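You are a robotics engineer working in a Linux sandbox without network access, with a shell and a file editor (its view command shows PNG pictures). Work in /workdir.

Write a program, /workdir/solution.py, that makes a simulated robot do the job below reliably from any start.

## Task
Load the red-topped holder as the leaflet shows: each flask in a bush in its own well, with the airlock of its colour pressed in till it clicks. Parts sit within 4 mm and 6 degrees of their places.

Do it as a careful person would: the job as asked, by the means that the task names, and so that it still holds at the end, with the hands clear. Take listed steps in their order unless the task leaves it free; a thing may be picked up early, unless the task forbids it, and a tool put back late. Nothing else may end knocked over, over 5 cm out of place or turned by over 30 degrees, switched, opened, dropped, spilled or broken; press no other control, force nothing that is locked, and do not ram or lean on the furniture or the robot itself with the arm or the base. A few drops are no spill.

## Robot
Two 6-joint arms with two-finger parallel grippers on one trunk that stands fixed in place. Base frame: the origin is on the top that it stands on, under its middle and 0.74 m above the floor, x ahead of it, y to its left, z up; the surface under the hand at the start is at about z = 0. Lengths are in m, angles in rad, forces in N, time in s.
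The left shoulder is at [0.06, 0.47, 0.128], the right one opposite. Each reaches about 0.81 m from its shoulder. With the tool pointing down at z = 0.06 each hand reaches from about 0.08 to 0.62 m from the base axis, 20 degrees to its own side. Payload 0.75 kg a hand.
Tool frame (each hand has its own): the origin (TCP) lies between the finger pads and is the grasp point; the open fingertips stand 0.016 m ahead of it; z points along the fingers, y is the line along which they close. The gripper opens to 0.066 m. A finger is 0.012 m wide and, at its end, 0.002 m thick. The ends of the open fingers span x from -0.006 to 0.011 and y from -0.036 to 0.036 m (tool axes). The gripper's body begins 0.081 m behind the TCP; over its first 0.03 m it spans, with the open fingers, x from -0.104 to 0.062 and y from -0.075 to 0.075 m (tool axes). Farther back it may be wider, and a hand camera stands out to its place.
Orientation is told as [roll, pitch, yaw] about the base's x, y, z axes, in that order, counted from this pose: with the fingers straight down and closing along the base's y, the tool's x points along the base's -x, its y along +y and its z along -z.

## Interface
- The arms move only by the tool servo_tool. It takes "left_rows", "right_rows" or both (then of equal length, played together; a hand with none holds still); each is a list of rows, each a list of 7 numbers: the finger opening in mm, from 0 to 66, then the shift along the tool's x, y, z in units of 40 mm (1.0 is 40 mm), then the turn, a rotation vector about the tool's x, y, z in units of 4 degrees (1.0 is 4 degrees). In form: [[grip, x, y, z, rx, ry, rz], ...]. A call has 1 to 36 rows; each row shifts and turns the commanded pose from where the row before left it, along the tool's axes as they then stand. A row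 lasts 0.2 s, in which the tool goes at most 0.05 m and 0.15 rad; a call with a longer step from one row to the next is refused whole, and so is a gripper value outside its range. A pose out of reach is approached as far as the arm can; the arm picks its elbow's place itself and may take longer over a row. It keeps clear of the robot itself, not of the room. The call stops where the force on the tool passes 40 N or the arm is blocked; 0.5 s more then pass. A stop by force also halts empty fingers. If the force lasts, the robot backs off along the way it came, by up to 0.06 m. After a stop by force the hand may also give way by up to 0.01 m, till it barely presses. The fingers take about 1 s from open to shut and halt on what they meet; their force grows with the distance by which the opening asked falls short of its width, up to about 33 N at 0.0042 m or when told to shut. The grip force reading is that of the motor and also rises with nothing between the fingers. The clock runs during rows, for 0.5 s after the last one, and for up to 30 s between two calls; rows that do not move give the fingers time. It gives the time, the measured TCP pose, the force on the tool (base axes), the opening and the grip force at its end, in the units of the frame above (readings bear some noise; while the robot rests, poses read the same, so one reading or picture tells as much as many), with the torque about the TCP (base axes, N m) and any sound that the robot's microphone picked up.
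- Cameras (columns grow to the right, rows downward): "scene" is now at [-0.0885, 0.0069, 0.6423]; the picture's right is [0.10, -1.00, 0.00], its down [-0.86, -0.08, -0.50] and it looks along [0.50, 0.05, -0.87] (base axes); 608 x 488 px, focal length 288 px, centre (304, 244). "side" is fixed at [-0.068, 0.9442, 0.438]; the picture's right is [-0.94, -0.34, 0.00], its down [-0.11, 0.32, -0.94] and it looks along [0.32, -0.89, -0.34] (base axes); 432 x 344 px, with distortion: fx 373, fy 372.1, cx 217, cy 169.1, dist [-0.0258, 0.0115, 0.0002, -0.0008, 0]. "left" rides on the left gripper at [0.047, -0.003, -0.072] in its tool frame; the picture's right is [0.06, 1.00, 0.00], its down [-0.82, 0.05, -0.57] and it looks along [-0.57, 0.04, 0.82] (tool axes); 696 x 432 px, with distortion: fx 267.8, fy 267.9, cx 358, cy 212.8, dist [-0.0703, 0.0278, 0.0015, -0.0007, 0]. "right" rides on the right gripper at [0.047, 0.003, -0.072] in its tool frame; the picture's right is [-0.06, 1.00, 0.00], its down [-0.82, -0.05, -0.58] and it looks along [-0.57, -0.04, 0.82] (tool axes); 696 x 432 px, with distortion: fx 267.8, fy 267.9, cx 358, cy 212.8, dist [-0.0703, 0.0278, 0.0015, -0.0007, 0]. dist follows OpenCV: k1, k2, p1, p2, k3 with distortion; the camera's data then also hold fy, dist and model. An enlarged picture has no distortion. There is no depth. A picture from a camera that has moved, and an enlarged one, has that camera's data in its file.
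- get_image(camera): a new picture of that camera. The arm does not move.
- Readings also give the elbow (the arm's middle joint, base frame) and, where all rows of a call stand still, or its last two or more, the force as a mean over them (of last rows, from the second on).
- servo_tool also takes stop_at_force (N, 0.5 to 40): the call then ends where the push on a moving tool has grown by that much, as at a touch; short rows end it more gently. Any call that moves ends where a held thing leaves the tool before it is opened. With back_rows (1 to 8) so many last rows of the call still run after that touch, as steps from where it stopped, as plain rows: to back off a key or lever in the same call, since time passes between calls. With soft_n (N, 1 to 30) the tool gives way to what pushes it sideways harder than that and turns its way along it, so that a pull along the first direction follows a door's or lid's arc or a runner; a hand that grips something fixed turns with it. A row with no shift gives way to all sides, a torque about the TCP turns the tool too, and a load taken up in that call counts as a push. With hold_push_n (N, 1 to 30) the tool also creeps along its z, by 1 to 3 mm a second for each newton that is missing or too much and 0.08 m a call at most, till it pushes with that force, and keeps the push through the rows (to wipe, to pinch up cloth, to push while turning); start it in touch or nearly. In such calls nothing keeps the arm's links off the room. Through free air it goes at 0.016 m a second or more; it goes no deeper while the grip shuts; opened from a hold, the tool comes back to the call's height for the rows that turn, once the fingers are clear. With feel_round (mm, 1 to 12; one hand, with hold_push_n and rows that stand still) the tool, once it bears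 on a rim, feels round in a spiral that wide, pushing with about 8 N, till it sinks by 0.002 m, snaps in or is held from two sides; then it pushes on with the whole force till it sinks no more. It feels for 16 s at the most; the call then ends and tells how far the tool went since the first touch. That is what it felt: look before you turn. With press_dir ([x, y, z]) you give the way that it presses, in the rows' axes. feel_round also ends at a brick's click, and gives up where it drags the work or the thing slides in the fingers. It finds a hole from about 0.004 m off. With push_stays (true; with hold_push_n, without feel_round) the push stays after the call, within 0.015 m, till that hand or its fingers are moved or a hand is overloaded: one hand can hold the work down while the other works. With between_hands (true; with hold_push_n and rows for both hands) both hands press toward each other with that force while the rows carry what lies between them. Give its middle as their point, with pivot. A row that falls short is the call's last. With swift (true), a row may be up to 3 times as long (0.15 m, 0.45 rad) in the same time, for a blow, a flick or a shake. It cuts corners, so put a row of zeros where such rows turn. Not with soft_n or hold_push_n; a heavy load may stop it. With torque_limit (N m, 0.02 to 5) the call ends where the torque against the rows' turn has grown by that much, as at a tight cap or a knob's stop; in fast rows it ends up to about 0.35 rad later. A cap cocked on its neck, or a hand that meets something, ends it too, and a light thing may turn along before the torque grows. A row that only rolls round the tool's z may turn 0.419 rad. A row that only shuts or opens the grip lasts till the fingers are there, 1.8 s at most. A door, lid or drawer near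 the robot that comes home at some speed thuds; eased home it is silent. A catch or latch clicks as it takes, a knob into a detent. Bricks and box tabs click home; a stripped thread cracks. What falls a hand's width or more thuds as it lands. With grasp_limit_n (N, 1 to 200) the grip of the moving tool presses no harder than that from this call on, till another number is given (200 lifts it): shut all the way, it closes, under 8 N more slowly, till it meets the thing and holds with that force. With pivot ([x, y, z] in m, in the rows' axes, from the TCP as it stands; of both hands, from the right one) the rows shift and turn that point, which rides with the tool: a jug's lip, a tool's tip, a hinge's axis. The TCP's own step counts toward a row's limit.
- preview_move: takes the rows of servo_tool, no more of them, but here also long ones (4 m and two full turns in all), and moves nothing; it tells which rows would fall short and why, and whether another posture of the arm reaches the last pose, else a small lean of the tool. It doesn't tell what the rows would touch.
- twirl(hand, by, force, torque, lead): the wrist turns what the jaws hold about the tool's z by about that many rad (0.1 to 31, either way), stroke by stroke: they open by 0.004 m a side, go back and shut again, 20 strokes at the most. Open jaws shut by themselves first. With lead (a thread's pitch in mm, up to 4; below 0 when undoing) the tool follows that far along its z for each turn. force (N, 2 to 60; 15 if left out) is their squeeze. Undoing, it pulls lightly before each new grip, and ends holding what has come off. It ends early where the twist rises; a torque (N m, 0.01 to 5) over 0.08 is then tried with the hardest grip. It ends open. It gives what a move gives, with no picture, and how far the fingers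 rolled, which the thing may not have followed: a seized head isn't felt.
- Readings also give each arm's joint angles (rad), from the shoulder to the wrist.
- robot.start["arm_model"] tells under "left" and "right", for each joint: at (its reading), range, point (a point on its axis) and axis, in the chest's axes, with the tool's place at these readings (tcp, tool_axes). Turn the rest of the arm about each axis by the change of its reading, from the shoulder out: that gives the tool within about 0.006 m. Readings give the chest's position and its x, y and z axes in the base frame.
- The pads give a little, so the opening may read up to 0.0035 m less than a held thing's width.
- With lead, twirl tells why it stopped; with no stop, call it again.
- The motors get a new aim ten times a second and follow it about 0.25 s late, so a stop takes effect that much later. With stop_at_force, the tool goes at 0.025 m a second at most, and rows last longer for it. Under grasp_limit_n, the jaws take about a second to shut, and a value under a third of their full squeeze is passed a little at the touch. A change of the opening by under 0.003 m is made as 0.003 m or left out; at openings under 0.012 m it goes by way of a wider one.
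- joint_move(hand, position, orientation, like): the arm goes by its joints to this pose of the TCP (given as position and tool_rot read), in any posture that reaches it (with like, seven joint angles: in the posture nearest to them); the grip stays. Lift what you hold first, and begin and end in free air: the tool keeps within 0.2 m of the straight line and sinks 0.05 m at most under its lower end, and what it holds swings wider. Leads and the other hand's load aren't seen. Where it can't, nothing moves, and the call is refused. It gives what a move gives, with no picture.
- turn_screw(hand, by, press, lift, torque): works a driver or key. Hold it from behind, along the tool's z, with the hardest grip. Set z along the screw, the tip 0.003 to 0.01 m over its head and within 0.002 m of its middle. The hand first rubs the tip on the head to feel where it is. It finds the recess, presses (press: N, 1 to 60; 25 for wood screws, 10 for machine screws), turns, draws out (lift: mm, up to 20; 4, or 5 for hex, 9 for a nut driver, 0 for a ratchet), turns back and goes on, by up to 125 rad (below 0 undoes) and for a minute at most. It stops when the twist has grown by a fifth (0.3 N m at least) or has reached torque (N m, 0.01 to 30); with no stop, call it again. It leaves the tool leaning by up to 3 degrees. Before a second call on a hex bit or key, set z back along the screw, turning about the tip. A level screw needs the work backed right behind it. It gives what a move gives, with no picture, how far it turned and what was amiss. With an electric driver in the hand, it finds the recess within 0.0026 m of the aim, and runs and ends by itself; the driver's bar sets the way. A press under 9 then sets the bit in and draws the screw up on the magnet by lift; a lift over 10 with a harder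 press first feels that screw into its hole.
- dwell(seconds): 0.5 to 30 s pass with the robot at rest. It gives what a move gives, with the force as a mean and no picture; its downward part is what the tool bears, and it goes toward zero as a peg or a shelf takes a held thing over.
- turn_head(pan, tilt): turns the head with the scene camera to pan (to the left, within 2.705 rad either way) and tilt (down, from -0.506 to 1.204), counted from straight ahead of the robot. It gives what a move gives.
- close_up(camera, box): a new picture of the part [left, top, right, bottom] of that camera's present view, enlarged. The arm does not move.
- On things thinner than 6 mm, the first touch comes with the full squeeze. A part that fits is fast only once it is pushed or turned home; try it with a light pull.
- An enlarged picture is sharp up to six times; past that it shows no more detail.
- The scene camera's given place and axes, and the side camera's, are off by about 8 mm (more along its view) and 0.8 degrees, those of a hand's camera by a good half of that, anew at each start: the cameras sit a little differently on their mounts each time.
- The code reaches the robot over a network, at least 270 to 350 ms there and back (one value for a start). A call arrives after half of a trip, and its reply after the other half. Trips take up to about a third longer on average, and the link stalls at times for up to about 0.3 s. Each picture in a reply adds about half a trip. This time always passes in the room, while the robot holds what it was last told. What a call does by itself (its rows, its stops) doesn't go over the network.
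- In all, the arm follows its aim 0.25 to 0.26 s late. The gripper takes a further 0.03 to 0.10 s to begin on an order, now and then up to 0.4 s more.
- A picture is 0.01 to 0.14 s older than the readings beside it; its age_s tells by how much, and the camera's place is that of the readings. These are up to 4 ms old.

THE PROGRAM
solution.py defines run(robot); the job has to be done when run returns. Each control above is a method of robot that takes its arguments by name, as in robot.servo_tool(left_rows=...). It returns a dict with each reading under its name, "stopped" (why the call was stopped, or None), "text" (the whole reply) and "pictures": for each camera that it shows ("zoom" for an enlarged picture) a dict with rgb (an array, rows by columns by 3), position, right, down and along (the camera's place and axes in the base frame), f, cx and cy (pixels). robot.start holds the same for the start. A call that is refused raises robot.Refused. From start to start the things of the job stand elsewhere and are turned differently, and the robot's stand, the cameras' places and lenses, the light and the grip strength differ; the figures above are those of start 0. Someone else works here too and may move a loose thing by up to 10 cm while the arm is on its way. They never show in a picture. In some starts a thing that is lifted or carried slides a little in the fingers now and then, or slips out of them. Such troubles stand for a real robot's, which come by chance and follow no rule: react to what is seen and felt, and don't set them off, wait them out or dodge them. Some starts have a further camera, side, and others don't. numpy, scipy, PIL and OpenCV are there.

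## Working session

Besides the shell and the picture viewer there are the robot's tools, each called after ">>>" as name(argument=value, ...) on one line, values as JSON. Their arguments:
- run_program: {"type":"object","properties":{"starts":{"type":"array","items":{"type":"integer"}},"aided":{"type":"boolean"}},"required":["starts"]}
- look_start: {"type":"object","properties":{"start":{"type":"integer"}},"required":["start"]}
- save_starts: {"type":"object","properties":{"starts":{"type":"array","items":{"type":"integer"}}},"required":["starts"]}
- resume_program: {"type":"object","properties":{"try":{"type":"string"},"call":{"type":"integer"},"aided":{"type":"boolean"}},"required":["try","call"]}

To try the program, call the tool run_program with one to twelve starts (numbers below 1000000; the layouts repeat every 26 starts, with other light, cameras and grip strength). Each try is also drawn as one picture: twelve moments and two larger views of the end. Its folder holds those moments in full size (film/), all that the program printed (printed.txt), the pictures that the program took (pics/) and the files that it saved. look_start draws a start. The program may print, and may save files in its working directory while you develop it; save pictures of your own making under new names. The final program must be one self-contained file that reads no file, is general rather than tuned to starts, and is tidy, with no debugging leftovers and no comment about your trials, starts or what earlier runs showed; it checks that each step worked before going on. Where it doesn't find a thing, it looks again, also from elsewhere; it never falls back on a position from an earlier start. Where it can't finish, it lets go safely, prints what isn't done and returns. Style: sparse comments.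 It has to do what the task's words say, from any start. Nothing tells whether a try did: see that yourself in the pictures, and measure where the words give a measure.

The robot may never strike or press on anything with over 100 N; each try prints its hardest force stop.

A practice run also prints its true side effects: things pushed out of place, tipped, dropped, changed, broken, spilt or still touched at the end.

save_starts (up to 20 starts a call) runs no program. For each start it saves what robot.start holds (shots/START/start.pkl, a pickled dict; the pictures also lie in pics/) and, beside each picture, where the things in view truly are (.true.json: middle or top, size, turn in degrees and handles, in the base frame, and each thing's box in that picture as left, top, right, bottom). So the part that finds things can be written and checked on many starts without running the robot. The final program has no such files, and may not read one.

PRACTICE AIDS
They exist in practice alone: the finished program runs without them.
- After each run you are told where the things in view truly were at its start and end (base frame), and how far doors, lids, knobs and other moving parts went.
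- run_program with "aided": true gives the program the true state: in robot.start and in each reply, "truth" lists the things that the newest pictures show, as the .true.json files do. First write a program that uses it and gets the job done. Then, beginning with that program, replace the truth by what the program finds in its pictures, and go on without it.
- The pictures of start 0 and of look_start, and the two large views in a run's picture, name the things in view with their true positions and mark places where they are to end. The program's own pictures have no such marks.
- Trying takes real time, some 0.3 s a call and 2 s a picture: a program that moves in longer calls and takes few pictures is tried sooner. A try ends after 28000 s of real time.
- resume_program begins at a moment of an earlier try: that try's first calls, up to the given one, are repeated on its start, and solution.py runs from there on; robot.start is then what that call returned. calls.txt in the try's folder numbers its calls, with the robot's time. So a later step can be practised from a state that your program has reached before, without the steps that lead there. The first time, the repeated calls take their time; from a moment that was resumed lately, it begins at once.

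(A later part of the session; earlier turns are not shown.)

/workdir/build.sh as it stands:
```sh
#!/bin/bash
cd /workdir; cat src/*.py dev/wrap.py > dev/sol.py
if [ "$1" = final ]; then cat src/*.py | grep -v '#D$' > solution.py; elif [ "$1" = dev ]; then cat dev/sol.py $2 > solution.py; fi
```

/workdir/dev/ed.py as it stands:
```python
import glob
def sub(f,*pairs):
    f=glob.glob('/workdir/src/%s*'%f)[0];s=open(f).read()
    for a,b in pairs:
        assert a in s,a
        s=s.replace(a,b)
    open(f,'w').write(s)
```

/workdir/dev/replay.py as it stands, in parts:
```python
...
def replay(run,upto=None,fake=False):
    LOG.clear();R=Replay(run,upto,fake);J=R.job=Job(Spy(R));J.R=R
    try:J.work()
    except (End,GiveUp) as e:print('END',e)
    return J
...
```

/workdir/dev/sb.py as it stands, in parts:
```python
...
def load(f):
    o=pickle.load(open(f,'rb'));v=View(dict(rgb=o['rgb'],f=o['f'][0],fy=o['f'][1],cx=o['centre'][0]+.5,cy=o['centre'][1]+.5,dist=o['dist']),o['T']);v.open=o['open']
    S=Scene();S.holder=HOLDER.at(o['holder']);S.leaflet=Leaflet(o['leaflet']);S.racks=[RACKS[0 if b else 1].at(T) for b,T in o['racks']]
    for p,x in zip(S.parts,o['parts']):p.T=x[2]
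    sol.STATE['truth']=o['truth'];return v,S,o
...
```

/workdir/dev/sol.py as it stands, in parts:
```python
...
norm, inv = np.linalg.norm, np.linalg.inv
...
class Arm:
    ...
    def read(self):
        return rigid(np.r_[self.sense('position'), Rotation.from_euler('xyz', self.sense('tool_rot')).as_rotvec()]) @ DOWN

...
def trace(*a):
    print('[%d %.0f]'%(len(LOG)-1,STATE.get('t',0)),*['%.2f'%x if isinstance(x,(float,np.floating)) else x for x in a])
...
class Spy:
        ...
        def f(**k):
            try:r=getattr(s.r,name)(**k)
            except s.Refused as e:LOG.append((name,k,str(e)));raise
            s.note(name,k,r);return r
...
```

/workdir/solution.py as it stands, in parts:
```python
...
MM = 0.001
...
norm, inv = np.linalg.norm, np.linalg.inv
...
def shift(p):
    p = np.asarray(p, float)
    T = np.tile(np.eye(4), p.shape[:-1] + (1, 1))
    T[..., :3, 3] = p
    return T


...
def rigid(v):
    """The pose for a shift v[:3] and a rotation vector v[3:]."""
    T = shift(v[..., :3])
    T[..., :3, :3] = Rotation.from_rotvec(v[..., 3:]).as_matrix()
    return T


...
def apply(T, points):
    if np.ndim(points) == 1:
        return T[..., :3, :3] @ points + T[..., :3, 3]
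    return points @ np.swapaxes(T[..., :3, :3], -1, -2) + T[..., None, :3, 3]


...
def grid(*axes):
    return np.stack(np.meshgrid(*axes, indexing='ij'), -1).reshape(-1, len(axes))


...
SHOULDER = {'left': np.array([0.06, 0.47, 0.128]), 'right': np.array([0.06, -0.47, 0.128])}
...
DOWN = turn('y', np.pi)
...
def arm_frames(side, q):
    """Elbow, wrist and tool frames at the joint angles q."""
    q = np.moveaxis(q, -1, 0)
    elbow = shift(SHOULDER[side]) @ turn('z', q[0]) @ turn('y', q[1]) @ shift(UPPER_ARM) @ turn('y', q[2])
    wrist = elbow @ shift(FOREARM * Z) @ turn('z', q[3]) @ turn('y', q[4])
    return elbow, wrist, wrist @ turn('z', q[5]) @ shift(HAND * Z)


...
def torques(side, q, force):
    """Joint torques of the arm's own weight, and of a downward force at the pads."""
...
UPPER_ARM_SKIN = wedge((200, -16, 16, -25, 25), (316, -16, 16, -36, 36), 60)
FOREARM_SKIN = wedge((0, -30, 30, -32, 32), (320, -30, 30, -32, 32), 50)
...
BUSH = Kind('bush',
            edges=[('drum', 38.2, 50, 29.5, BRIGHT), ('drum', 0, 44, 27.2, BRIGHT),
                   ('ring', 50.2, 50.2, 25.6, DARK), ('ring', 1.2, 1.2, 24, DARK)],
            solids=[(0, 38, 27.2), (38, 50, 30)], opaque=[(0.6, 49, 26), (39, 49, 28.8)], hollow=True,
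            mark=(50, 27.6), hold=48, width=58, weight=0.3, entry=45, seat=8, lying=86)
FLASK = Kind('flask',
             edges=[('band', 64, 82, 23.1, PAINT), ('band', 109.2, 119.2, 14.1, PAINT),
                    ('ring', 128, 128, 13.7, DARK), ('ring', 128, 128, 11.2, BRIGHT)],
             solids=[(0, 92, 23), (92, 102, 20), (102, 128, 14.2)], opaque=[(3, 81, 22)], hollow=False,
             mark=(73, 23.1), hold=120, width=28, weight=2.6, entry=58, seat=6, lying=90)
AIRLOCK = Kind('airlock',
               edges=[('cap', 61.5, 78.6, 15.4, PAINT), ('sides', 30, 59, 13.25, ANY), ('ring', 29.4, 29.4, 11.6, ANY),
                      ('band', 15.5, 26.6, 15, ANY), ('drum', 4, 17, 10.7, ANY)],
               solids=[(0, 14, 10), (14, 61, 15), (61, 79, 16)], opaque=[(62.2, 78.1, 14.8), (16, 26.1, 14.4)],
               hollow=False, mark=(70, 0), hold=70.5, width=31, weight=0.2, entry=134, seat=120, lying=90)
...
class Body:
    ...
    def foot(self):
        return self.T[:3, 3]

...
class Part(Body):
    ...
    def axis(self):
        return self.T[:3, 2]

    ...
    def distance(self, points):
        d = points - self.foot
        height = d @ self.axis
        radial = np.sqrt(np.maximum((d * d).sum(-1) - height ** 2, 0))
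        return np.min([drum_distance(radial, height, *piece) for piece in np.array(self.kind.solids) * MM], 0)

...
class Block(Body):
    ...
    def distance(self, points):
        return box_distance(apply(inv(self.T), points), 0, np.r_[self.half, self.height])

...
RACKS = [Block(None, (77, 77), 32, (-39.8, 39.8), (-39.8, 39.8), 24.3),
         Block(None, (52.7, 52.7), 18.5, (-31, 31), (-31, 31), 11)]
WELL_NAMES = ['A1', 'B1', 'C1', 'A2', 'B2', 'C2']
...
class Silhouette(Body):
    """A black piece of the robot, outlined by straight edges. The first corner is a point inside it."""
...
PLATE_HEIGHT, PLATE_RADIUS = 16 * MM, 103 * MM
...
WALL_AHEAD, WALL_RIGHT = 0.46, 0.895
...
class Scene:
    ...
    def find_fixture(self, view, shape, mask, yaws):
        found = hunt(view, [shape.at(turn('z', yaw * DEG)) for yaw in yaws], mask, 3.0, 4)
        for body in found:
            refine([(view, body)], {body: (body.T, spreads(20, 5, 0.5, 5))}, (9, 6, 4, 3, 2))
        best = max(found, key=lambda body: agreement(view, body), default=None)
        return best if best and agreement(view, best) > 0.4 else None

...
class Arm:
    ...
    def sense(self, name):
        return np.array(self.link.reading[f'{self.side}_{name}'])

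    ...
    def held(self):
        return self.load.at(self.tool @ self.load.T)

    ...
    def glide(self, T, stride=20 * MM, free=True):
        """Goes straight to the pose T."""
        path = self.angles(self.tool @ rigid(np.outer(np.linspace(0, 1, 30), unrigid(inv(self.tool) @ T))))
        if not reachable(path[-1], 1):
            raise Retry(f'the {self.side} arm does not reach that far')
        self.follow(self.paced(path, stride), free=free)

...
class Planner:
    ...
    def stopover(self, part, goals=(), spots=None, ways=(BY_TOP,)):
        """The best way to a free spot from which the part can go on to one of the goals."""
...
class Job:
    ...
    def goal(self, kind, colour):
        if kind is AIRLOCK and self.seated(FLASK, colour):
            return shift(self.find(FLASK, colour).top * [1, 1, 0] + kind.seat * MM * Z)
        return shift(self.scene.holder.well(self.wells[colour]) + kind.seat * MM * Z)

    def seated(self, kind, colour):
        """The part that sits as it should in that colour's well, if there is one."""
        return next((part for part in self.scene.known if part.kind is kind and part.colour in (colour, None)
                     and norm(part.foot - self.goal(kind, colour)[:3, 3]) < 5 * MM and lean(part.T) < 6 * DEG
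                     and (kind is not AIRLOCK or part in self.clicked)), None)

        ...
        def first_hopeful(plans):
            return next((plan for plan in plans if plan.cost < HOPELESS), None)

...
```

```bash
cd /workdir/dev; cat > p3.py <<'E'
from ed import sub
sub('20',
("""Kind = namedtuple('Kind', 'name edges solids opaque hollow mark hold width weight entry seat lying', defaults=[None] * 9)""",
"""Kind = namedtuple('Kind', 'name edges solids opaque hollow mark hold width weight entry seat lying',
                  defaults=[None] * 9)"""),
("""FOOT_PLATES = [Silhouette((np.array([(0, 0, 5), (102, 36, 9), (102, -42, 9), (101.6, -42, 1.2), (42, -101.6, 1.2),
                                     (-42, -101.6, 1.2), (-86, -57.6, 1.2)]) + [60, 470, 0]) * [1, sign, 1] * MM, 4 * MM)
               for sign in (1, -1)]
FINGERTIPS = [Silhouette(np.array([(3, 39, -6), (13.5, 46, -10.5), (10.7, 39, 5), (8.6, 33, 15.7), (-2.4, 33, 16.3),
                                   (-7.5, 33, -18)]) * [1, sign, 1] * MM, MM) for sign in (1, -1)]
""","""PLATE_CORNERS = np.array([(0, 0, 5), (102, 36, 9), (102, -42, 9), (101.6, -42, 1.2), (42, -101.6, 1.2),
                          (-42, -101.6, 1.2), (-86, -57.6, 1.2)]) * MM + SHOULDER['left'] * [1, 1, 0]
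TIP_CORNERS = np.array([(3, 39, -6), (13.5, 46, -10.5), (10.7, 39, 5), (8.6, 33, 15.7), (-2.4, 33, 16.3),
                        (-7.5, 33, -18)]) * MM
FOOT_PLATES = [Silhouette(PLATE_CORNERS * [1, sign, 1], 4 * MM) for sign in (1, -1)]
FINGERTIPS = [Silhouette(TIP_CORNERS * [1, sign, 1], MM) for sign in (1, -1)]
"""))
sub('40',
("""        self.racks = [rack for rack in (self.find_fixture(view, shape, free, range(-42, 46, 6)) for shape in RACKS) if rack]
""","""        racks = [self.find_fixture(view, shape, free, range(-42, 46, 6)) for shape in RACKS]
        self.racks = [rack for rack in racks if rack]
"""),
("""        return ((propped or not 0.25 < abs(part.axis[2]) < 0.965) and not sunk
                and self.leaflet.distance(part.middle) > 8 * MM and -0.08 < part.foot[0] < self.holder.foot[0] + WALL_AHEAD)
""","""        leaning = 0.25 < abs(part.axis[2]) < 0.965
        on_bench = -0.08 < part.foot[0] < self.holder.foot[0] + WALL_AHEAD
        return on_bench and not sunk and self.leaflet.distance(part.middle) > 8 * MM and (propped or not leaning)
"""))
sub('50',
("""        mosaic = dict(rgb=np.zeros((3 * height, 3 * width, 3), np.uint8), **{k: 3 * whole[k] for k in ('f', 'cx', 'cy')})
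""","""        mosaic = {key: 3 * whole[key] for key in ('f', 'cx', 'cy')}
        mosaic['rgb'] = np.zeros((3 * height, 3 * width, 3), np.uint8)
"""),
("""        return rigid(np.r_[self.sense('position'), Rotation.from_euler('xyz', self.sense('tool_rot')).as_rotvec()]) @ DOWN
""","""        rotation = Rotation.from_euler('xyz', self.sense('tool_rot'))
        return rigid(np.r_[self.sense('position'), rotation.as_rotvec()]) @ DOWN
"""),
("""        return [apply(T, np.vstack(pieces[:6])), apply(T, np.vstack(pieces[6:])),
                apply(self.stand @ arm_frames(self.side, q)[0], FOREARM_SKIN), apply(self.stand @ upper_arm, UPPER_ARM_SKIN)]
""","""        forearm = arm_frames(self.side, q)[0]
        return [apply(T, np.vstack(pieces[:6])), apply(T, np.vstack(pieces[6:])),
                apply(self.stand @ forearm, FOREARM_SKIN), apply(self.stand @ upper_arm, UPPER_ARM_SKIN)]
"""),
("""        return (np.array([2.4, 11, 6, 2, 5.2, 2.3]) + [0, 1.35, 0, 0, 0, 0] * np.abs(torques(self.side, q, 0)[0])) / 1000
""","""        return FRICTION + LOAD_FRICTION * np.abs(torques(self.side, q, 0)[0])
"""),
("""        droop = np.array([0, 3.3, 2, 0, 0, 0]) / 1000 * weight
        return self.sag - droop + self.way""","""        return self.sag - DROOP * weight + self.way"""),
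("""        start = anchor = self.q
""","""        start = self.q  #D
        anchor = self.q
"""))
sub('10',
("""STIFFNESS = np.array([43, 265, 227, 78, 37, 10.4])
""","""# The joints' give: stiffness in N m a rad, friction in rad, load friction and droop in rad a N m.
STIFFNESS = np.array([43, 265, 227, 78, 37, 10.4])
FRICTION = np.array([2.4, 11, 6, 2, 5.2, 2.3]) / 1000
LOAD_FRICTION = np.array([0, 1.35, 0, 0, 0, 0]) / 1000
DROOP = np.array([0, 3.3, 2, 0, 0, 0]) / 1000
"""))
sub('70',
("""        swing, reach, height, heading, tilt = grid(np.linspace(-0.6, 0.6, 5), np.linspace(0.22, 0.62, 6), [0.2, 0.24, 0.29],
                                                   np.linspace(-1.2, 1.2, 5), [0, 0.25, 0.5]).T
""","""        swing, reach, height, heading, tilt = grid(np.linspace(-0.6, 0.6, 5), np.linspace(0.22, 0.62, 6),
                                                   [0.2, 0.24, 0.29], np.linspace(-1.2, 1.2, 5), [0, 0.25, 0.5]).T
"""),
("""        return [(kind, colour) for kind in (BUSH, FLASK, AIRLOCK) for colour in self.wells if not self.seated(kind, colour)]
""","""        return [step for step in self.steps if not self.seated(*step)]
"""),
("""        done = [self.seated(kind, colour) for kind in (BUSH, FLASK, AIRLOCK) for colour in self.wells]
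""","""        done = [self.seated(*step) for step in self.steps]
"""),
("""    def find(self, kind, colour):""","""    @property
    def steps(self):
        return list(product((BUSH, FLASK, AIRLOCK), self.wells))

    def find(self, kind, colour):"""),
("""        urgent = first_hopeful(planner.stopover(part) for part in loose if self.scene.level(part) == PLATE_HEIGHT
                               or part not in parts and part.distance(spaces).min() < 14 * MM and self.scene.level(part))
""","""
        def misplaced(part):
            level = self.scene.level(part)
            return level == PLATE_HEIGHT or level and part not in parts and part.distance(spaces).min() < 14 * MM

        urgent = first_hopeful(planner.stopover(part) for part in loose if misplaced(part))
"""),
("""        print('The leaflet says: ' + ', '.join(f'{colour} in {WELL_NAMES[k]}' for colour, k in self.wells.items()) + '.')
""","""        print('The leaflet says:', ', '.join(f'{colour} in {WELL_NAMES[k]}' for colour, k in self.wells.items()))
"""),
("""        for height in (6, 0, -3, -6, -9):
            arm.glide(shift(height * MM * Z) @ goal @ inv(arm.load.T), 8 * MM, free=height > 0)
            trace('down', height, arm.held.foot / MM, arm.sense('ft_force'))  #D
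            if height <= 0 and arm.held.foot[2] - goal[2, 3] > (height + 2.5) * MM:
                break
""","""        arm.glide(shift(6 * MM * Z) @ goal @ inv(arm.load.T), 8 * MM)
        aloft = arm.sense('ft_force')[2]
        for height in (0, -3, -6, -9):
            arm.glide(shift(height * MM * Z) @ goal @ inv(arm.load.T), 8 * MM, free=False)
            trace('down', height, arm.held.foot / MM, arm.sense('ft_force'))  #D
            if arm.sense('ft_force')[2] > aloft + 5 or arm.held.foot[2] - goal[2, 3] > (height + 2.5) * MM:
                break
"""))
E
python p3.py; cd ..; ./build.sh final; awk 'length>120' solution.py; ./build.sh dev; cd dev; timeout 500 python - <<'E' 2>&1 | tail -4 | cut -c1-200
from replay import *
replay('017_start228')
E
grep -n -A6 "\[261 439\]" ../runs/017_start209/printed.txt | head -0; grep -B6 -A1 "\[261 439\] press" ../runs/017_start209/printed.txt | cut -c1-150;  grep -B5 -A3 "\[287 487\] press" ../runs/017_start230/printed.txt | cut -c1-150
```

```text
[73 133] spot bush 0.76 [0.62 1.19 1.02] 0.00 
[75 136] spot bush 0.79 [ 0.03  0.31 -0.22] 0.00 
[76 138] at grasp [0.29 1.78 0.67] [ 0.8 -0.1  1.8]
END (79, 'servo_tool')
[256 431] load red airlock 0.89 [-0.  -0.   0.1 -2.1  3.8  1.1] 
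[256 431] aim False 0.92 0.55 0.45 [-0.5  0.3  2.4]
[258 435] over [ 1.1 -0.5 17.9] [3.9 8.6 2.5]
[259 436] in [-0.4 -0.   7.7] [3.2 8.6 1.5]
[260 438] press 8 [-1.2 -3.   0.5] 0.86 [2.2 2.3 8.7]
[260 439]    !! servo_tool None snap
[261 439] press 12 [-2.4 -5.5 -0.4] 1.04 [ 3.1  8.1 11.1]
[272 450] track red airlock 0.88 [-1.9 -1.2  0. ] 
[281 475] vantage [0. 0. 0.] 60.00 60.00
[283 480] load green airlock 0.88 [ 0.   0.  -0.   1.3  0.7 -0.6] 
[283 480] aim False 0.73 0.90 0.43 [-0.4  0.4  0.8]
[285 484] over [ 0.   0.1 19.9] [-0.9  0.2  1.3]
[286 485] in [0.6 0.2 7.1] [2.  7.1 2.4]
[287 487] press 8 [-2.3 -4.7  2. ] 0.56 [2.4 7.3 7.2]
[287 488]    !! servo_tool None snap
[288 488] press 12 [-1.3 -3.8  0.6] 0.43 [-0.7 -1.3 14.4]
[299 499] === carry blue airlock left [  69.4 -128.6    0. ] -> [350.3 148.9 120. ] cost 0.23 0.19 tilt 0.30 [-88.   43.6  53.9  -4.1  66.1  22. ]
```

```bash
cd /workdir; cat > dev/ends.py <<'E'
import glob,pickle,sys,numpy as np
np.set_printoptions(precision=1,suppress=True,linewidth=200)
O={'bush':[],'flask':[],'airlock':[]};T=[]
for d in sorted(sum((glob.glob(f'/workdir/runs/{b}*') for b in sys.argv[1:]),[])):
    if 'holder is loaded' not in open(d+'/printed.txt').read():continue
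    L=pickle.load(open(d+'/log.pkl','rb'))[0];tr={}
    for n,k,r in L[-6:]:
        for t in r.get('truth') or []:tr[t['name'],tuple(t['centre'])]=t
    P=[t for t in tr.values() if t['name'].split()[-1] in O]
    B=np.array([t['centre'][:2] for t in P])*1000
    if len(B)<12:continue
    W=np.array([(51,85),(-34,0),(51,0),(-34,-85)]);c=np.round((B.mean(0)-W.mean(0))/10)*10
    for t,b in zip(P,B):
        e=b-c-W;O[t['name'].split()[-1]].append(e[np.linalg.norm(e,axis=1).argmin()]);T.append(t['tilt'])
for k,v in O.items():
    v=np.array(v);r=np.linalg.norm(v,axis=1);print(k,len(v),v.mean(0),v.std(0),'worst',np.sort(r)[-8:])
print('tilt',max(T))
E
python dev/ends.py 011 012 013 015
```

```text
bush 84 [ 0.5 -0.1] [0.6 0.6] worst [1.4 1.4 1.4 1.4 1.4 1.4 2.  2.2]
flask 84 [ 0.5 -0.2] [0.9 1. ] worst [2.2 2.2 2.2 2.2 2.2 2.8 2.8 2.8]
airlock 84 [ 0.5 -0.2] [0.9 1. ] worst [2.2 2.2 2.2 2.2 2.2 2.8 2.8 2.8]
tilt 1
```

```bash
cd /workdir; ./build.sh final; cp -r src src_018; python -c "import solution"; grep -c "trace\|truly\|#D" solution.py; md5sum solution.py
```

```text
0
d43efbe4eb7f36522dc52c86cd4a0df7  solution.py
```

>>> run_program(starts=[312,314,315,317,318,320,321,323,325,327,328,329])

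```text
start 312: the program ran to its end; ended at 623 s after 376 calls; force stops 0; side effects: none; picture: runs/018_start312/film.png
truly, at the start (base frame, m): well bush middle [0.089, -0.088, 0.025], turned 32.0 degrees; red banded flask middle [0.36, 0.225, 0.064], turned 123.0 degrees; well bush middle [0.348, -0.118, 0.025], turned 97.0 degrees; yellow banded flask middle [0.432, 0.236, 0.064], turned -94.0 degrees; well bush middle [0.453, -0.242, 0.025], turned 163.0 degrees; blue banded flask middle [0.206, 0.477, 0.064], turned -157.0 degrees; well bush middle [0.157, -0.363, 0.025], turned 87.0 degrees; green banded flask middle [0.387, 0.513, 0.064], turned 96.0 degrees; red topped airlock middle [0.318, -0.481, 0.04], turned -84.0 degrees; yellow topped airlock middle [0.478, -0.119, 0.04], turned 172.0 degrees; blue topped airlock middle [0.128, -0.166, 0.04], turned 100.0 degrees; green topped airlock middle [0.097, -0.228, 0.04], turned -172.0 degrees; leaflet middle [0.616, 0.184, 0.133], turned -80.0 degrees
truly, at the end (base frame, m): well bush middle [0.352, 0.136, 0.033], turned 45.0 degrees; red banded flask middle [0.351, 0.136, 0.07], turned 111.0 degrees; well bush middle [0.267, 0.049, 0.033], turned 122.0 degrees; yellow banded flask middle [0.267, 0.049, 0.07], turned -130.0 degrees; well bush middle [0.351, 0.05, 0.033], turned -162.0 degrees; blue banded flask middle [0.352, 0.05, 0.07], turned 143.0 degrees; well bush middle [0.267, -0.036, 0.033], turned 102.0 degrees; green banded flask middle [0.268, -0.036, 0.07], turned 24.0 degrees; red topped airlock middle [0.351, 0.136, 0.16], turned 47.0 degrees; yellow topped airlock middle [0.267, 0.049, 0.16], turned -165.0 degrees; blue topped airlock middle [0.352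, 0.05, 0.16], turned 124.0 degrees; green topped airlock middle [0.268, -0.036, 0.16], turned 175.0 degrees
The leaflet says: red in A2, yellow in B1, blue in B2, green in C1
Trying again: the bush is not where it was seen.
The holder is loaded.

start 314: the program ran to its end; ended at 621 s after 383 calls; force stops 0; side effects: none; picture: runs/018_start314/film.png
truly, at the start (base frame, m): well bush middle [0.438, -0.442, 0.025], turned -55.0 degrees; red banded flask middle [0.092, 0.195, 0.064], turned 67.0 degrees; well bush middle [0.326, -0.14, 0.025], turned 155.0 degrees; yellow banded flask middle [0.294, 0.476, 0.064], turned 126.0 degrees; well bush middle [0.14, -0.031, 0.025], turned 26.0 degrees; blue banded flask middle [0.176, 0.123, 0.064], turned -147.0 degrees; well bush middle [0.4, -0.257, 0.025], turned 23.0 degrees; green banded flask middle [0.167, 0.053, 0.064], turned -92.0 degrees; red topped airlock middle [0.478, -0.277, 0.04], turned -146.0 degrees; yellow topped airlock middle [0.102, -0.197, 0.04], turned 111.0 degrees; blue topped airlock middle [0.405, -0.121, 0.04], turned 42.0 degrees; green topped airlock middle [0.243, -0.433, 0.04], turned 105.0 degrees; leaflet middle [0.583, 0.072, 0.133], turned -93.0 degrees
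truly, at the end (base frame, m): well bush middle [0.266, 0.049, 0.033], turned 14.0 degrees; red banded flask middle [0.351, 0.135, 0.07], turned 103.0 degrees; well bush middle [0.351, 0.051, 0.033], turned 165.0 degrees; yellow banded flask middle [0.267, 0.05, 0.07], turned 66.0 degrees; well bush middle [0.351, 0.135, 0.033], turned 49.0 degrees; blue banded flask middle [0.351, 0.051, 0.07], turned -136.0 degrees; well bush middle [0.266, -0.035, 0.033], turned 56.0 degrees; green banded flask middle [0.265, -0.036, 0.07], turned -103.0 degrees; red topped airlock middle [0.351, 0.135, 0.16], turned -50.0 degrees; yellow topped airlock middle [0.267, 0.05, 0.16], turned 100.0 degrees; blue topped airlock middle [0.351, 0.051, 0.16], turned 54.0 degrees; green topped airlock middle [0.265, -0.036, 0.16], turned 153.0 degrees
The leaflet says: red in A2, yellow in B1, blue in B2, green in C1
Trying again: stopped in row 5 (right hand): the held thing left the tool; the commanded pose is now the measured one.
The holder is loaded.

start 315: the program ran to its end; ended at 594 s after 368 calls; force stops 0; side effects: none; picture: runs/018_start315/film.png
truly, at the start (base frame, m): well bush middle [0.38, 0.079, 0.025], turned -44.0 degrees; red banded flask middle [0.39, 0.228, 0.064], turned 127.0 degrees; well bush middle [0.27, -0.207, 0.025], turned 10.0 degrees; yellow banded flask middle [0.195, 0.47, 0.064], turned -158.0 degrees; well bush middle [0.434, -0.467, 0.025], turned -28.0 degrees; blue banded flask middle [0.41, 0.383, 0.064], turned 47.0 degrees; well bush middle [0.398, -0.215, 0.025], turned -173.0 degrees; green banded flask middle [0.076, 0.189, 0.064], turned -44.0 degrees; red topped airlock middle [0.205, -0.454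, 0.04], turned 70.0 degrees; yellow topped airlock middle [0.397, -0.326, 0.04], turned 5.0 degrees; blue topped airlock middle [0.112, -0.176, 0.04], turned 155.0 degrees; green topped airlock middle [0.095, -0.339, 0.04], turned 59.0 degrees; leaflet middle [0.548, 0.099, 0.133], turned -89.0 degrees
truly, at the end (base frame, m): well bush middle [0.302, 0.136, 0.033], turned -68.0 degrees; red banded flask middle [0.301, 0.136, 0.07], turned 115.0 degrees; well bush middle [0.217, -0.035, 0.033], turned 33.0 degrees; yellow banded flask middle [0.216, 0.049, 0.07], turned 130.0 degrees; well bush middle [0.216, 0.05, 0.033], turned 45.0 degrees; blue banded flask middle [0.303, 0.05, 0.07], turned -1.0 degrees; well bush middle [0.302, 0.05, 0.033], turned -149.0 degrees; green banded flask middle [0.218, -0.035, 0.07], turned -32.0 degrees; red topped airlock middle [0.301, 0.136, 0.16], turned 179.0 degrees; yellow topped airlock middle [0.216, 0.049, 0.16], turned 53.0 degrees; blue topped airlock middle [0.303, 0.05, 0.16], turned 131.0 degrees; green topped airlock middle [0.218, -0.035, 0.16], turned 59.0 degrees
The leaflet says: red in A2, yellow in B1, blue in B2, green in C1
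The holder is loaded.

start 317: the program ran to its end; ended at 597 s after 362 calls; force stops 0; side effects: none; picture: runs/018_start317/film.png
truly, at the start (base frame, m): well bush middle [0.46, -0.334, 0.025], turned -36.0 degrees; red banded flask middle [0.329, 0.185, 0.064], turned 60.0 degrees; well bush middle [0.155, 0.003, 0.025], turned 118.0 degrees; yellow banded flask middle [0.248, 0.158, 0.064], turned 82.0 degrees; well bush middle [0.11, -0.154, 0.025], turned -31.0 degrees; blue banded flask middle [0.201, 0.366, 0.064], turned -45.0 degrees; well bush middle [0.44, -0.05, 0.025], turned -121.0 degrees; green banded flask middle [0.438, 0.082, 0.064], turned -47.0 degrees; red topped airlock middle [0.443, -0.429, 0.04], turned 151.0 degrees; yellow topped airlock middle [0.262, -0.536, 0.04], turned 109.0 degrees; blue topped airlock middle [0.469, -0.509, 0.04], turned 98.0 degrees; green topped airlock middle [0.297, -0.211, 0.04], turned -142.0 degrees
truly, at the end (base frame, m): well bush middle [0.265, -0.001, 0.033], turned 16.0 degrees; red banded flask middle [0.353, 0.085, 0.07], turned 59.0 degrees; well bush middle [0.352, 0.085, 0.033], turned 130.0 degrees; yellow banded flask middle [0.265, -0.002, 0.07], turned 70.0 degrees; well bush middle [0.267, -0.085, 0.033], turned -55.0 degrees; blue banded flask middle [0.351, -0.002, 0.07], turned -69.0 degrees; well bush middle [0.351, -0.001, 0.033], turned -100.0 degrees; green banded flask middle [0.267, -0.085, 0.07], turned -70.0 degrees; red topped airlock middle [0.353, 0.085, 0.16], turned -137.0 degrees; yellow topped airlock middle [0.265, -0.002, 0.16], turned -167.0 degrees; blue topped airlock middle [0.351, -0.002, 0.16], turned 169.0 degrees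; green topped airlock middle [0.267, -0.085, 0.16], turned -130.0 degrees
The leaflet says: red in A2, yellow in B1, blue in B2, green in C1
Trying again: the bush is not where it was seen.
The holder is loaded.

start 318: the program ran to its end; ended at 558 s after 342 calls; force stops 0; side effects: none; picture: runs/018_start318/film.png
truly, at the start (base frame, m): well bush middle [0.067, -0.24, 0.025], turned 95.0 degrees; red banded flask middle [0.377, 0.154, 0.064], turned -108.0 degrees; well bush middle [0.21, -0.299, 0.025], turned -91.0 degrees; yellow banded flask middle [0.39, 0.356, 0.064], turned -53.0 degrees; well bush middle [0.161, -0.214, 0.025], turned -171.0 degrees; blue banded flask middle [0.086, 0.324, 0.064], turned 34.0 degrees; well bush middle [0.365, -0.242, 0.025], turned 62.0 degrees; green banded flask middle [0.334, 0.435, 0.064], turned 59.0 degrees; red topped airlock middle [0.402, -0.164, 0.04], turned 178.0 degrees; yellow topped airlock middle [0.427, -0.45, 0.04], turned 163.0 degrees; blue topped airlock middle [0.45, -0.37, 0.04], turned -99.0 degrees; green topped airlock middle [0.225, -0.502, 0.04], turned 22.0 degrees; leaflet middle [0.561, -0.105, 0.133], turned -97.0 degrees
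truly, at the end (base frame, m): well bush middle [0.302, 0.0, 0.033], turned 74.0 degrees; red banded flask middle [0.301, 0.085, 0.07], turned -114.0 degrees; well bush middle [0.216, -0.001, 0.033], turned -67.0 degrees; yellow banded flask middle [0.215, 0.0, 0.07], turned -101.0 degrees; well bush middle [0.216, -0.086, 0.033], turned -170.0 degrees; blue banded flask middle [0.303, 0.0, 0.07], turned 46.0 degrees; well bush middle [0.301, 0.085, 0.033], turned 87.0 degrees; green banded flask middle [0.216, -0.087, 0.07], turned -12.0 degrees; red topped airlock middle [0.301, 0.085, 0.16], turned -158.0 degrees; yellow topped airlock middle [0.215, 0.0, 0.16], turned -125.0 degrees; blue topped airlock middle [0.303, 0.0, 0.16], turned -51.0 degrees; green topped airlock middle [0.216, -0.087, 0.16], turned 106.0 degrees
The leaflet says: red in A2, yellow in B1, blue in B2, green in C1
The holder is loaded.

start 320: the program ran to its end; ended at 660 s after 411 calls; force stops 0; side effects: none; picture: runs/018_start320/film.png
truly, at the start (base frame, m): well bush middle [0.123, 0.066, 0.025], turned 25.0 degrees; red banded flask middle [0.441, 0.525, 0.064], turned 27.0 degrees; well bush middle [0.117, -0.033, 0.025], turned 49.0 degrees; yellow banded flask middle [0.395, 0.645, 0.064], turned 102.0 degrees; well bush middle [0.434, 0.017, 0.025], turned 76.0 degrees; blue banded flask middle [0.447, 0.39, 0.064], turned -96.0 degrees; well bush middle [0.208, -0.131, 0.025], turned -165.0 degrees; green banded flask middle [0.162, 0.656, 0.064], turned -23.0 degrees; red topped airlock middle [0.548, -0.064, 0.04], turned 45.0 degrees; yellow topped airlock middle [0.153, -0.289, 0.04], turned 100.0 degrees; blue topped airlock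 middle [0.412, -0.18, 0.04], turned -144.0 degrees; green topped airlock middle [0.458, 0.135, 0.04], turned 79.0 degrees; leaflet middle [0.624, 0.248, 0.133], turned -80.0 degrees
truly, at the end (base frame, m): well bush middle [0.266, 0.249, 0.033], turned 61.0 degrees; red banded flask middle [0.352, 0.336, 0.07], turned -8.0 degrees; well bush middle [0.266, 0.166, 0.033], turned 84.0 degrees; yellow banded flask middle [0.266, 0.248, 0.07], turned 29.0 degrees; well bush middle [0.352, 0.335, 0.033], turned 101.0 degrees; blue banded flask middle [0.353, 0.249, 0.07], turned -120.0 degrees; well bush middle [0.352, 0.25, 0.033], turned -130.0 degrees; green banded flask middle [0.266, 0.166, 0.07], turned -143.0 degrees; red topped airlock middle [0.352, 0.336, 0.16], turned 81.0 degrees; yellow topped airlock middle [0.266, 0.248, 0.16], turned 100.0 degrees; blue topped airlock middle [0.353, 0.249, 0.16], turned -120.0 degrees; green topped airlock middle [0.266, 0.166, 0.16], turned 67.0 degrees
The leaflet says: red in A2, yellow in B1, blue in B2, green in C1
The holder is loaded.

start 321: the program ran to its end; ended at 606 s after 403 calls; force stops 0; side effects: none; picture: runs/018_start321/film.png
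truly, at the start (base frame, m): well bush middle [0.158, -0.153, 0.025], turned -83.0 degrees; red banded flask middle [0.072, 0.211, 0.064], turned -159.0 degrees; well bush middle [0.206, -0.507, 0.025], turned 95.0 degrees; yellow banded flask middle [0.349, 0.443, 0.064], turned -138.0 degrees; well bush middle [0.145, -0.044, 0.025], turned -59.0 degrees; blue banded flask middle [0.416, 0.205, 0.064], turned -77.0 degrees; well bush middle [0.387, -0.165, 0.025], turned 55.0 degrees; green banded flask middle [0.501, 0.407, 0.064], turned 47.0 degrees; red topped airlock middle [0.458, -0.367, 0.04], turned -42.0 degrees; yellow topped airlock middle [0.519, -0.396, 0.04], turned -80.0 degrees; blue topped airlock middle [0.267, -0.292, 0.04], turned -93.0 degrees; green topped airlock middle [0.275, -0.152, 0.04], turned -117.0 degrees; leaflet middle [0.632, 0.122, 0.133], turned -95.0 degrees
truly, at the end (base frame, m): well bush middle [0.351, 0.051, 0.033], turned -96.0 degrees; red banded flask middle [0.352, 0.137, 0.07], turned -121.0 degrees; well bush middle [0.266, -0.036, 0.033], turned -168.0 degrees; yellow banded flask middle [0.267, 0.049, 0.07], turned 161.0 degrees; well bush middle [0.352, 0.136, 0.033], turned -10.0 degrees; blue banded flask middle [0.35, 0.052, 0.07], turned -92.0 degrees; well bush middle [0.267, 0.049, 0.033], turned 79.0 degrees; green banded flask middle [0.265, -0.036, 0.07], turned -13.0 degrees; red topped airlock middle [0.352, 0.137, 0.16], turned 65.0 degrees; yellow topped airlock middle [0.267, 0.049, 0.16], turned -20.0 degrees; blue topped airlock middle [0.35, 0.052, 0.16], turned -69.0 degrees; green topped airlock middle [0.265, -0.036, 0.16], turned -117.0 degrees
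The leaflet says: red in A2, yellow in B1, blue in B2, green in C1
Trying again: the bush is not where it was seen.
Trying again: stopped in row 5 (left hand): the held thing left the tool; the commanded pose is now the measured one.
The holder is loaded.

start 323: the program ran to its end; ended at 614 s after 366 calls; force stops 0; side effects: none; picture: runs/018_start323/film.png
truly, at the start (base frame, m): well bush middle [0.18, -0.138, 0.025], turned -153.0 degrees; red banded flask middle [0.205, 0.252, 0.064], turned 143.0 degrees; well bush middle [0.228, -0.435, 0.025], turned -77.0 degrees; yellow banded flask middle [0.145, 0.341, 0.064], turned -147.0 degrees; well bush middle [0.349, -0.167, 0.025], turned 0.0 degrees; blue banded flask middle [0.457, 0.24, 0.064], turned -111.0 degrees; well bush middle [0.125, -0.024, 0.025], turned 41.0 degrees; green banded flask middle [0.535, 0.277, 0.064], turned 29.0 degrees; red topped airlock middle [0.387, -0.241, 0.04], turned -67.0 degrees; yellow topped airlock middle [0.541, -0.288, 0.04], turned -134.0 degrees; blue topped airlock middle [0.114, -0.275, 0.04], turned 97.0 degrees; green topped airlock middle [0.445, -0.066, 0.04], turned -87.0 degrees; leaflet middle [0.601, -0.024, 0.133], turned -84.0 degrees
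truly, at the end (base frame, m): well bush middle [0.351, 0.049, 0.033], turned -166.0 degrees; red banded flask middle [0.352, 0.137, 0.07], turned 143.0 degrees; well bush middle [0.267, -0.036, 0.033], turned -29.0 degrees; yellow banded flask middle [0.267, 0.049, 0.07], turned -159.0 degrees; well bush middle [0.267, 0.05, 0.033], turned 23.0 degrees; blue banded flask middle [0.35, 0.049, 0.07], turned -130.0 degrees; well bush middle [0.352, 0.136, 0.033], turned 76.0 degrees; green banded flask middle [0.266, -0.036, 0.07], turned -7.0 degrees; red topped airlock middle [0.352, 0.137, 0.16], turned 9.0 degrees; yellow topped airlock middle [0.267, 0.049, 0.16], turned -86.0 degrees; blue topped airlock middle [0.35, 0.049, 0.16], turned 85.0 degrees; green topped airlock middle [0.266, -0.036, 0.16], turned -75.0 degrees
The leaflet says: red in A2, yellow in B1, blue in B2, green in C1
The holder is loaded.

start 325: the program ran to its end; ended at 547 s after 352 calls; force stops 0; side effects: none; picture: runs/018_start325/film.png
truly, at the start (base frame, m): well bush middle [0.21, -0.167, 0.025], turned 1.0 degrees; red banded flask middle [0.198, 0.275, 0.066], turned -47.0 degrees; well bush middle [0.208, -0.309, 0.025], turned -100.0 degrees; yellow banded flask middle [0.501, 0.237, 0.064], turned -144.0 degrees; well bush middle [0.481, -0.351, 0.025], turned 164.0 degrees; blue banded flask middle [0.205, 0.358, 0.064], turned 17.0 degrees; well bush middle [0.344, -0.228, 0.025], turned 151.0 degrees; green banded flask middle [0.308, 0.442, 0.064], turned -148.0 degrees; red topped airlock middle [0.426, -0.077, 0.04], turned 152.0 degrees; yellow topped airlock middle [0.245, -0.385, 0.04], turned 146.0 degrees; blue topped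 airlock middle [0.386, -0.36, 0.04], turned -113.0 degrees; green topped airlock middle [0.415, -0.142, 0.04], turned -94.0 degrees; leaflet middle [0.591, -0.062, 0.133], turned -92.0 degrees
truly, at the end (base frame, m): well bush middle [0.351, 0.084, 0.033], turned 7.0 degrees; red banded flask middle [0.352, 0.084, 0.07], turned -35.0 degrees; well bush middle [0.265, -0.001, 0.033], turned -75.0 degrees; yellow banded flask middle [0.265, -0.001, 0.07], turned -179.0 degrees; well bush middle [0.352, 0.0, 0.033], turned -147.0 degrees; blue banded flask middle [0.352, 0.0, 0.07], turned -6.0 degrees; well bush middle [0.267, -0.086, 0.033], turned 165.0 degrees; green banded flask middle [0.267, -0.085, 0.07], turned 153.0 degrees; red topped airlock middle [0.352, 0.084, 0.16], turned 164.0 degrees; yellow topped airlock middle [0.265, -0.001, 0.16], turned -178.0 degrees; blue topped airlock middle [0.352, 0.0, 0.16], turned -65.0 degrees; green topped airlock middle [0.267, -0.085, 0.16], turned -70.0 degrees
The leaflet says: red in A2, yellow in B1, blue in B2, green in C1
The holder is loaded.

start 327: the program ran to its end; ended at 633 s after 397 calls; force stops 0; side effects: none; picture: runs/018_start327/film.png
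truly, at the start (base frame, m): well bush middle [0.435, -0.131, 0.025], turned 174.0 degrees; red banded flask middle [0.449, 0.438, 0.064], turned 165.0 degrees; well bush middle [0.18, -0.138, 0.025], turned 170.0 degrees; yellow banded flask middle [0.432, 0.243, 0.064], turned 125.0 degrees; well bush middle [0.311, -0.138, 0.025], turned -129.0 degrees; blue banded flask middle [0.047, 0.214, 0.064], turned -46.0 degrees; well bush middle [0.475, -0.229, 0.025], turned 14.0 degrees; green banded flask middle [0.127, 0.092, 0.064], turned -56.0 degrees; red topped airlock middle [0.249, -0.256, 0.04], turned -129.0 degrees; yellow topped airlock middle [0.468, -0.329, 0.04], turned 176.0 degrees; blue topped airlock middle [0.205, -0.362, 0.04], turned 81.0 degrees; green topped airlock middle [0.154, -0.221, 0.04], turned -82.0 degrees; leaflet middle [0.647, -0.013, 0.133], turned -91.0 degrees
truly, at the end (base frame, m): well bush middle [0.351, 0.049, 0.033], turned -172.0 degrees; red banded flask middle [0.351, 0.136, 0.07], turned 117.0 degrees; well bush middle [0.351, 0.136, 0.033], turned -167.0 degrees; yellow banded flask middle [0.265, 0.05, 0.07], turned 88.0 degrees; well bush middle [0.266, -0.035, 0.033], turned -119.0 degrees; blue banded flask middle [0.352, 0.048, 0.07], turned -9.0 degrees; well bush middle [0.266, 0.049, 0.033], turned 49.0 degrees; green banded flask middle [0.265, -0.035, 0.07], turned -62.0 degrees; red topped airlock middle [0.351, 0.136, 0.16], turned -59.0 degrees; yellow topped airlock middle [0.265, 0.05, 0.16], turned -136.0 degrees; blue topped airlock middle [0.352, 0.048, 0.16], turned 80.0 degrees; green topped airlock middle [0.265, -0.035, 0.16], turned -77.0 degrees
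The leaflet says: red in A2, yellow in B1, blue in B2, green in C1
Trying again: stopped in row 1 (right hand): the held thing left the tool; the commanded pose is now the measured one.
The holder is loaded.

start 328: the program ran to its end; ended at 615 s after 385 calls; force stops 0; side effects: none; picture: runs/018_start328/film.png
truly, at the start (base frame, m): well bush middle [0.212, -0.054, 0.025], turned 17.0 degrees; red banded flask middle [0.197, 0.406, 0.064], turned 127.0 degrees; well bush middle [0.228, -0.168, 0.025], turned -155.0 degrees; yellow banded flask middle [0.376, 0.546, 0.064], turned 165.0 degrees; well bush middle [0.309, -0.052, 0.025], turned -74.0 degrees; blue banded flask middle [0.437, 0.378, 0.064], turned 5.0 degrees; well bush middle [0.413, -0.053, 0.025], turned -74.0 degrees; green banded flask middle [0.43, 0.151, 0.064], turned 19.0 degrees; red topped airlock middle [0.332, -0.13, 0.04], turned 31.0 degrees; yellow topped airlock middle [0.372, -0.193, 0.04], turned 28.0 degrees; blue topped airlock middle [0.154, -0.278, 0.04], turned 102.0 degrees; green topped airlock middle [0.564, -0.228, 0.04], turned 116.0 degrees; leaflet middle [0.617, 0.13, 0.133], turned -81.0 degrees
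truly, at the end (base frame, m): well bush middle [0.266, 0.15, 0.033], turned 30.0 degrees; red banded flask middle [0.35, 0.236, 0.07], turned 115.0 degrees; well bush middle [0.267, 0.065, 0.033], turned -155.0 degrees; yellow banded flask middle [0.266, 0.151, 0.07], turned 93.0 degrees; well bush middle [0.351, 0.235, 0.033], turned -51.0 degrees; blue banded flask middle [0.351, 0.152, 0.07], turned -32.0 degrees; well bush middle [0.351, 0.151, 0.033], turned -63.0 degrees; green banded flask middle [0.266, 0.065, 0.07], turned -10.0 degrees; red topped airlock middle [0.35, 0.236, 0.16], turned 46.0 degrees; yellow topped airlock middle [0.266, 0.151, 0.16], turned 65.0 degrees; blue topped airlock middle [0.351, 0.152, 0.16], turned 162.0 degrees; green topped airlock middle [0.266, 0.065, 0.16], turned 165.0 degrees
The leaflet says: red in A2, yellow in B1, blue in B2, green in C1
The holder is loaded.

start 329: the program ran to its end; ended at 549 s after 345 calls; force stops 0; side effects: none; picture: runs/018_start329/film.png
truly, at the start (base frame, m): well bush middle [0.17, -0.256, 0.025], turned -139.0 degrees; red banded flask middle [0.122, 0.127, 0.064], turned -27.0 degrees; well bush middle [0.44, -0.168, 0.025], turned 173.0 degrees; yellow banded flask middle [0.35, 0.129, 0.064], turned 20.0 degrees; well bush middle [0.501, -0.278, 0.025], turned -43.0 degrees; blue banded flask middle [0.156, 0.296, 0.064], turned -14.0 degrees; well bush middle [0.227, -0.363, 0.025], turned 79.0 degrees; green banded flask middle [0.455, 0.174, 0.064], turned -137.0 degrees; red topped airlock middle [0.521, -0.509, 0.04], turned -97.0 degrees; yellow topped airlock middle [0.361, -0.351, 0.04], turned -80.0 degrees; blue topped airlock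 middle [0.235, -0.566, 0.04], turned 146.0 degrees; green topped airlock middle [0.398, -0.293, 0.04], turned -174.0 degrees
truly, at the end (base frame, m): well bush middle [0.351, 0.034, 0.033], turned -135.0 degrees; red banded flask middle [0.352, 0.034, 0.07], turned -4.0 degrees; well bush middle [0.352, -0.051, 0.033], turned -165.0 degrees; yellow banded flask middle [0.266, -0.051, 0.07], turned 0.0 degrees; well bush middle [0.267, -0.051, 0.033], turned -10.0 degrees; blue banded flask middle [0.353, -0.052, 0.07], turned -14.0 degrees; well bush middle [0.265, -0.135, 0.033], turned 105.0 degrees; green banded flask middle [0.265, -0.135, 0.07], turned -161.0 degrees; red topped airlock middle [0.352, 0.034, 0.16], turned -39.0 degrees; yellow topped airlock middle [0.266, -0.051, 0.16], turned -44.0 degrees; blue topped airlock middle [0.353, -0.052, 0.16], turned -130.0 degrees; green topped airlock middle [0.265, -0.135, 0.16], turned -138.0 degrees
The leaflet says: red in A2, yellow in B1, blue in B2, green in C1
The holder is loaded.
```

```bash
cd /workdir; md5sum solution.py; ls runs/018_start327; for s in 314 321 327; do echo == $s; grep -vn "servo_tool$\|close_up$\|get_image$\|joint_move$" runs/018_start$s/calls.txt | cut -c1-160 | head -8; done; sed -n 60,64p runs/018_start327/calls.txt; cat runs/018_start327/pics/$(ls runs/018_start327/pics | grep right.json | sed -n 12p) | tr -d ' \n' | cut -c1-500
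```

```text
d43efbe4eb7f36522dc52c86cd4a0df7  solution.py
calls.txt
film
film.png
pics
printed.txt
solution.py
== 314
3:3 6.2 s turn_head
== 321
3:3 5.5 s turn_head
== 327
3:3 5.7 s turn_head
60 125.8 s servo_tool
61 127.4 s servo_tool
62 128.7 s servo_tool
63 130.1 s servo_tool
64 132.2 s servo_tool
{"position":[0.3205,-0.003,0.1734],"right":[-0.855,0.5153,-0.0581],"down":[0.2798,0.5529,0.7849],"along":[0.4367,0.6548,-0.6169],"f":267.8,"cx":358.0,"cy":212.8,"fy":267.9,"dist":[-0.0703,0.0278,0.0015,-0.0007,0],"model":"radial","age_s":0.024}
```

```bash
cd /workdir; cat > dev/slips.py <<'E'
import sys,glob,cv2,numpy as np
rows=[]
for d in sys.argv[1:]:
    C=[l.split() for l in open(f'runs/{d}/calls.txt')]
    F=sorted((f for f in glob.glob(f'runs/{d}/pics/*.png') if '/000_' not in f),key=lambda f:int(f.split('/')[-1].split('_')[0]))
    G=[[]];pic={}
    for c in C:
        if c[3] in('get_image','close_up'):pic[c[0]]=F.pop(0)
        G[-1].append(c)
        if c[3]=='joint_move':G.append([])
    S=[''.join({'servo_tool':'s','get_image':'G'}.get(c[3],'') for c in g) for g in G]
    for k,s in enumerate(S):
        if k>3 and 2<=s.count('G')<4:
            print(d,k-3,G[k][0][1],s,'|',S[k+1])
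            a=[c for c in G[k] if c[3]=='get_image'];b=[c for c in G[k+1] if c[3]=='get_image']
            rows.append(np.hstack([cv2.resize(cv2.imread(pic[c[0]]),None,fx=.55,fy=.55,interpolation=cv2.INTER_AREA) for c in (a[0],a[-1],b[0])]))
cv2.imwrite('tmp/v.png',np.vstack(rows))
E
python dev/slips.py 018_start314 018_start321 018_start327
```

```text
018_start314 8 360.6 sGsGssssss | sGsGsssGsGssssssssss
018_start321 3 166.0 sGssGsss | sGsGsssGsGsssssss
018_start321 6 256.1 sGsGsssGssss | sGsGsssGsGssssssss
018_start327 8 371.7 sGsGsssGssss | sGsGsssGsGsssssss
```

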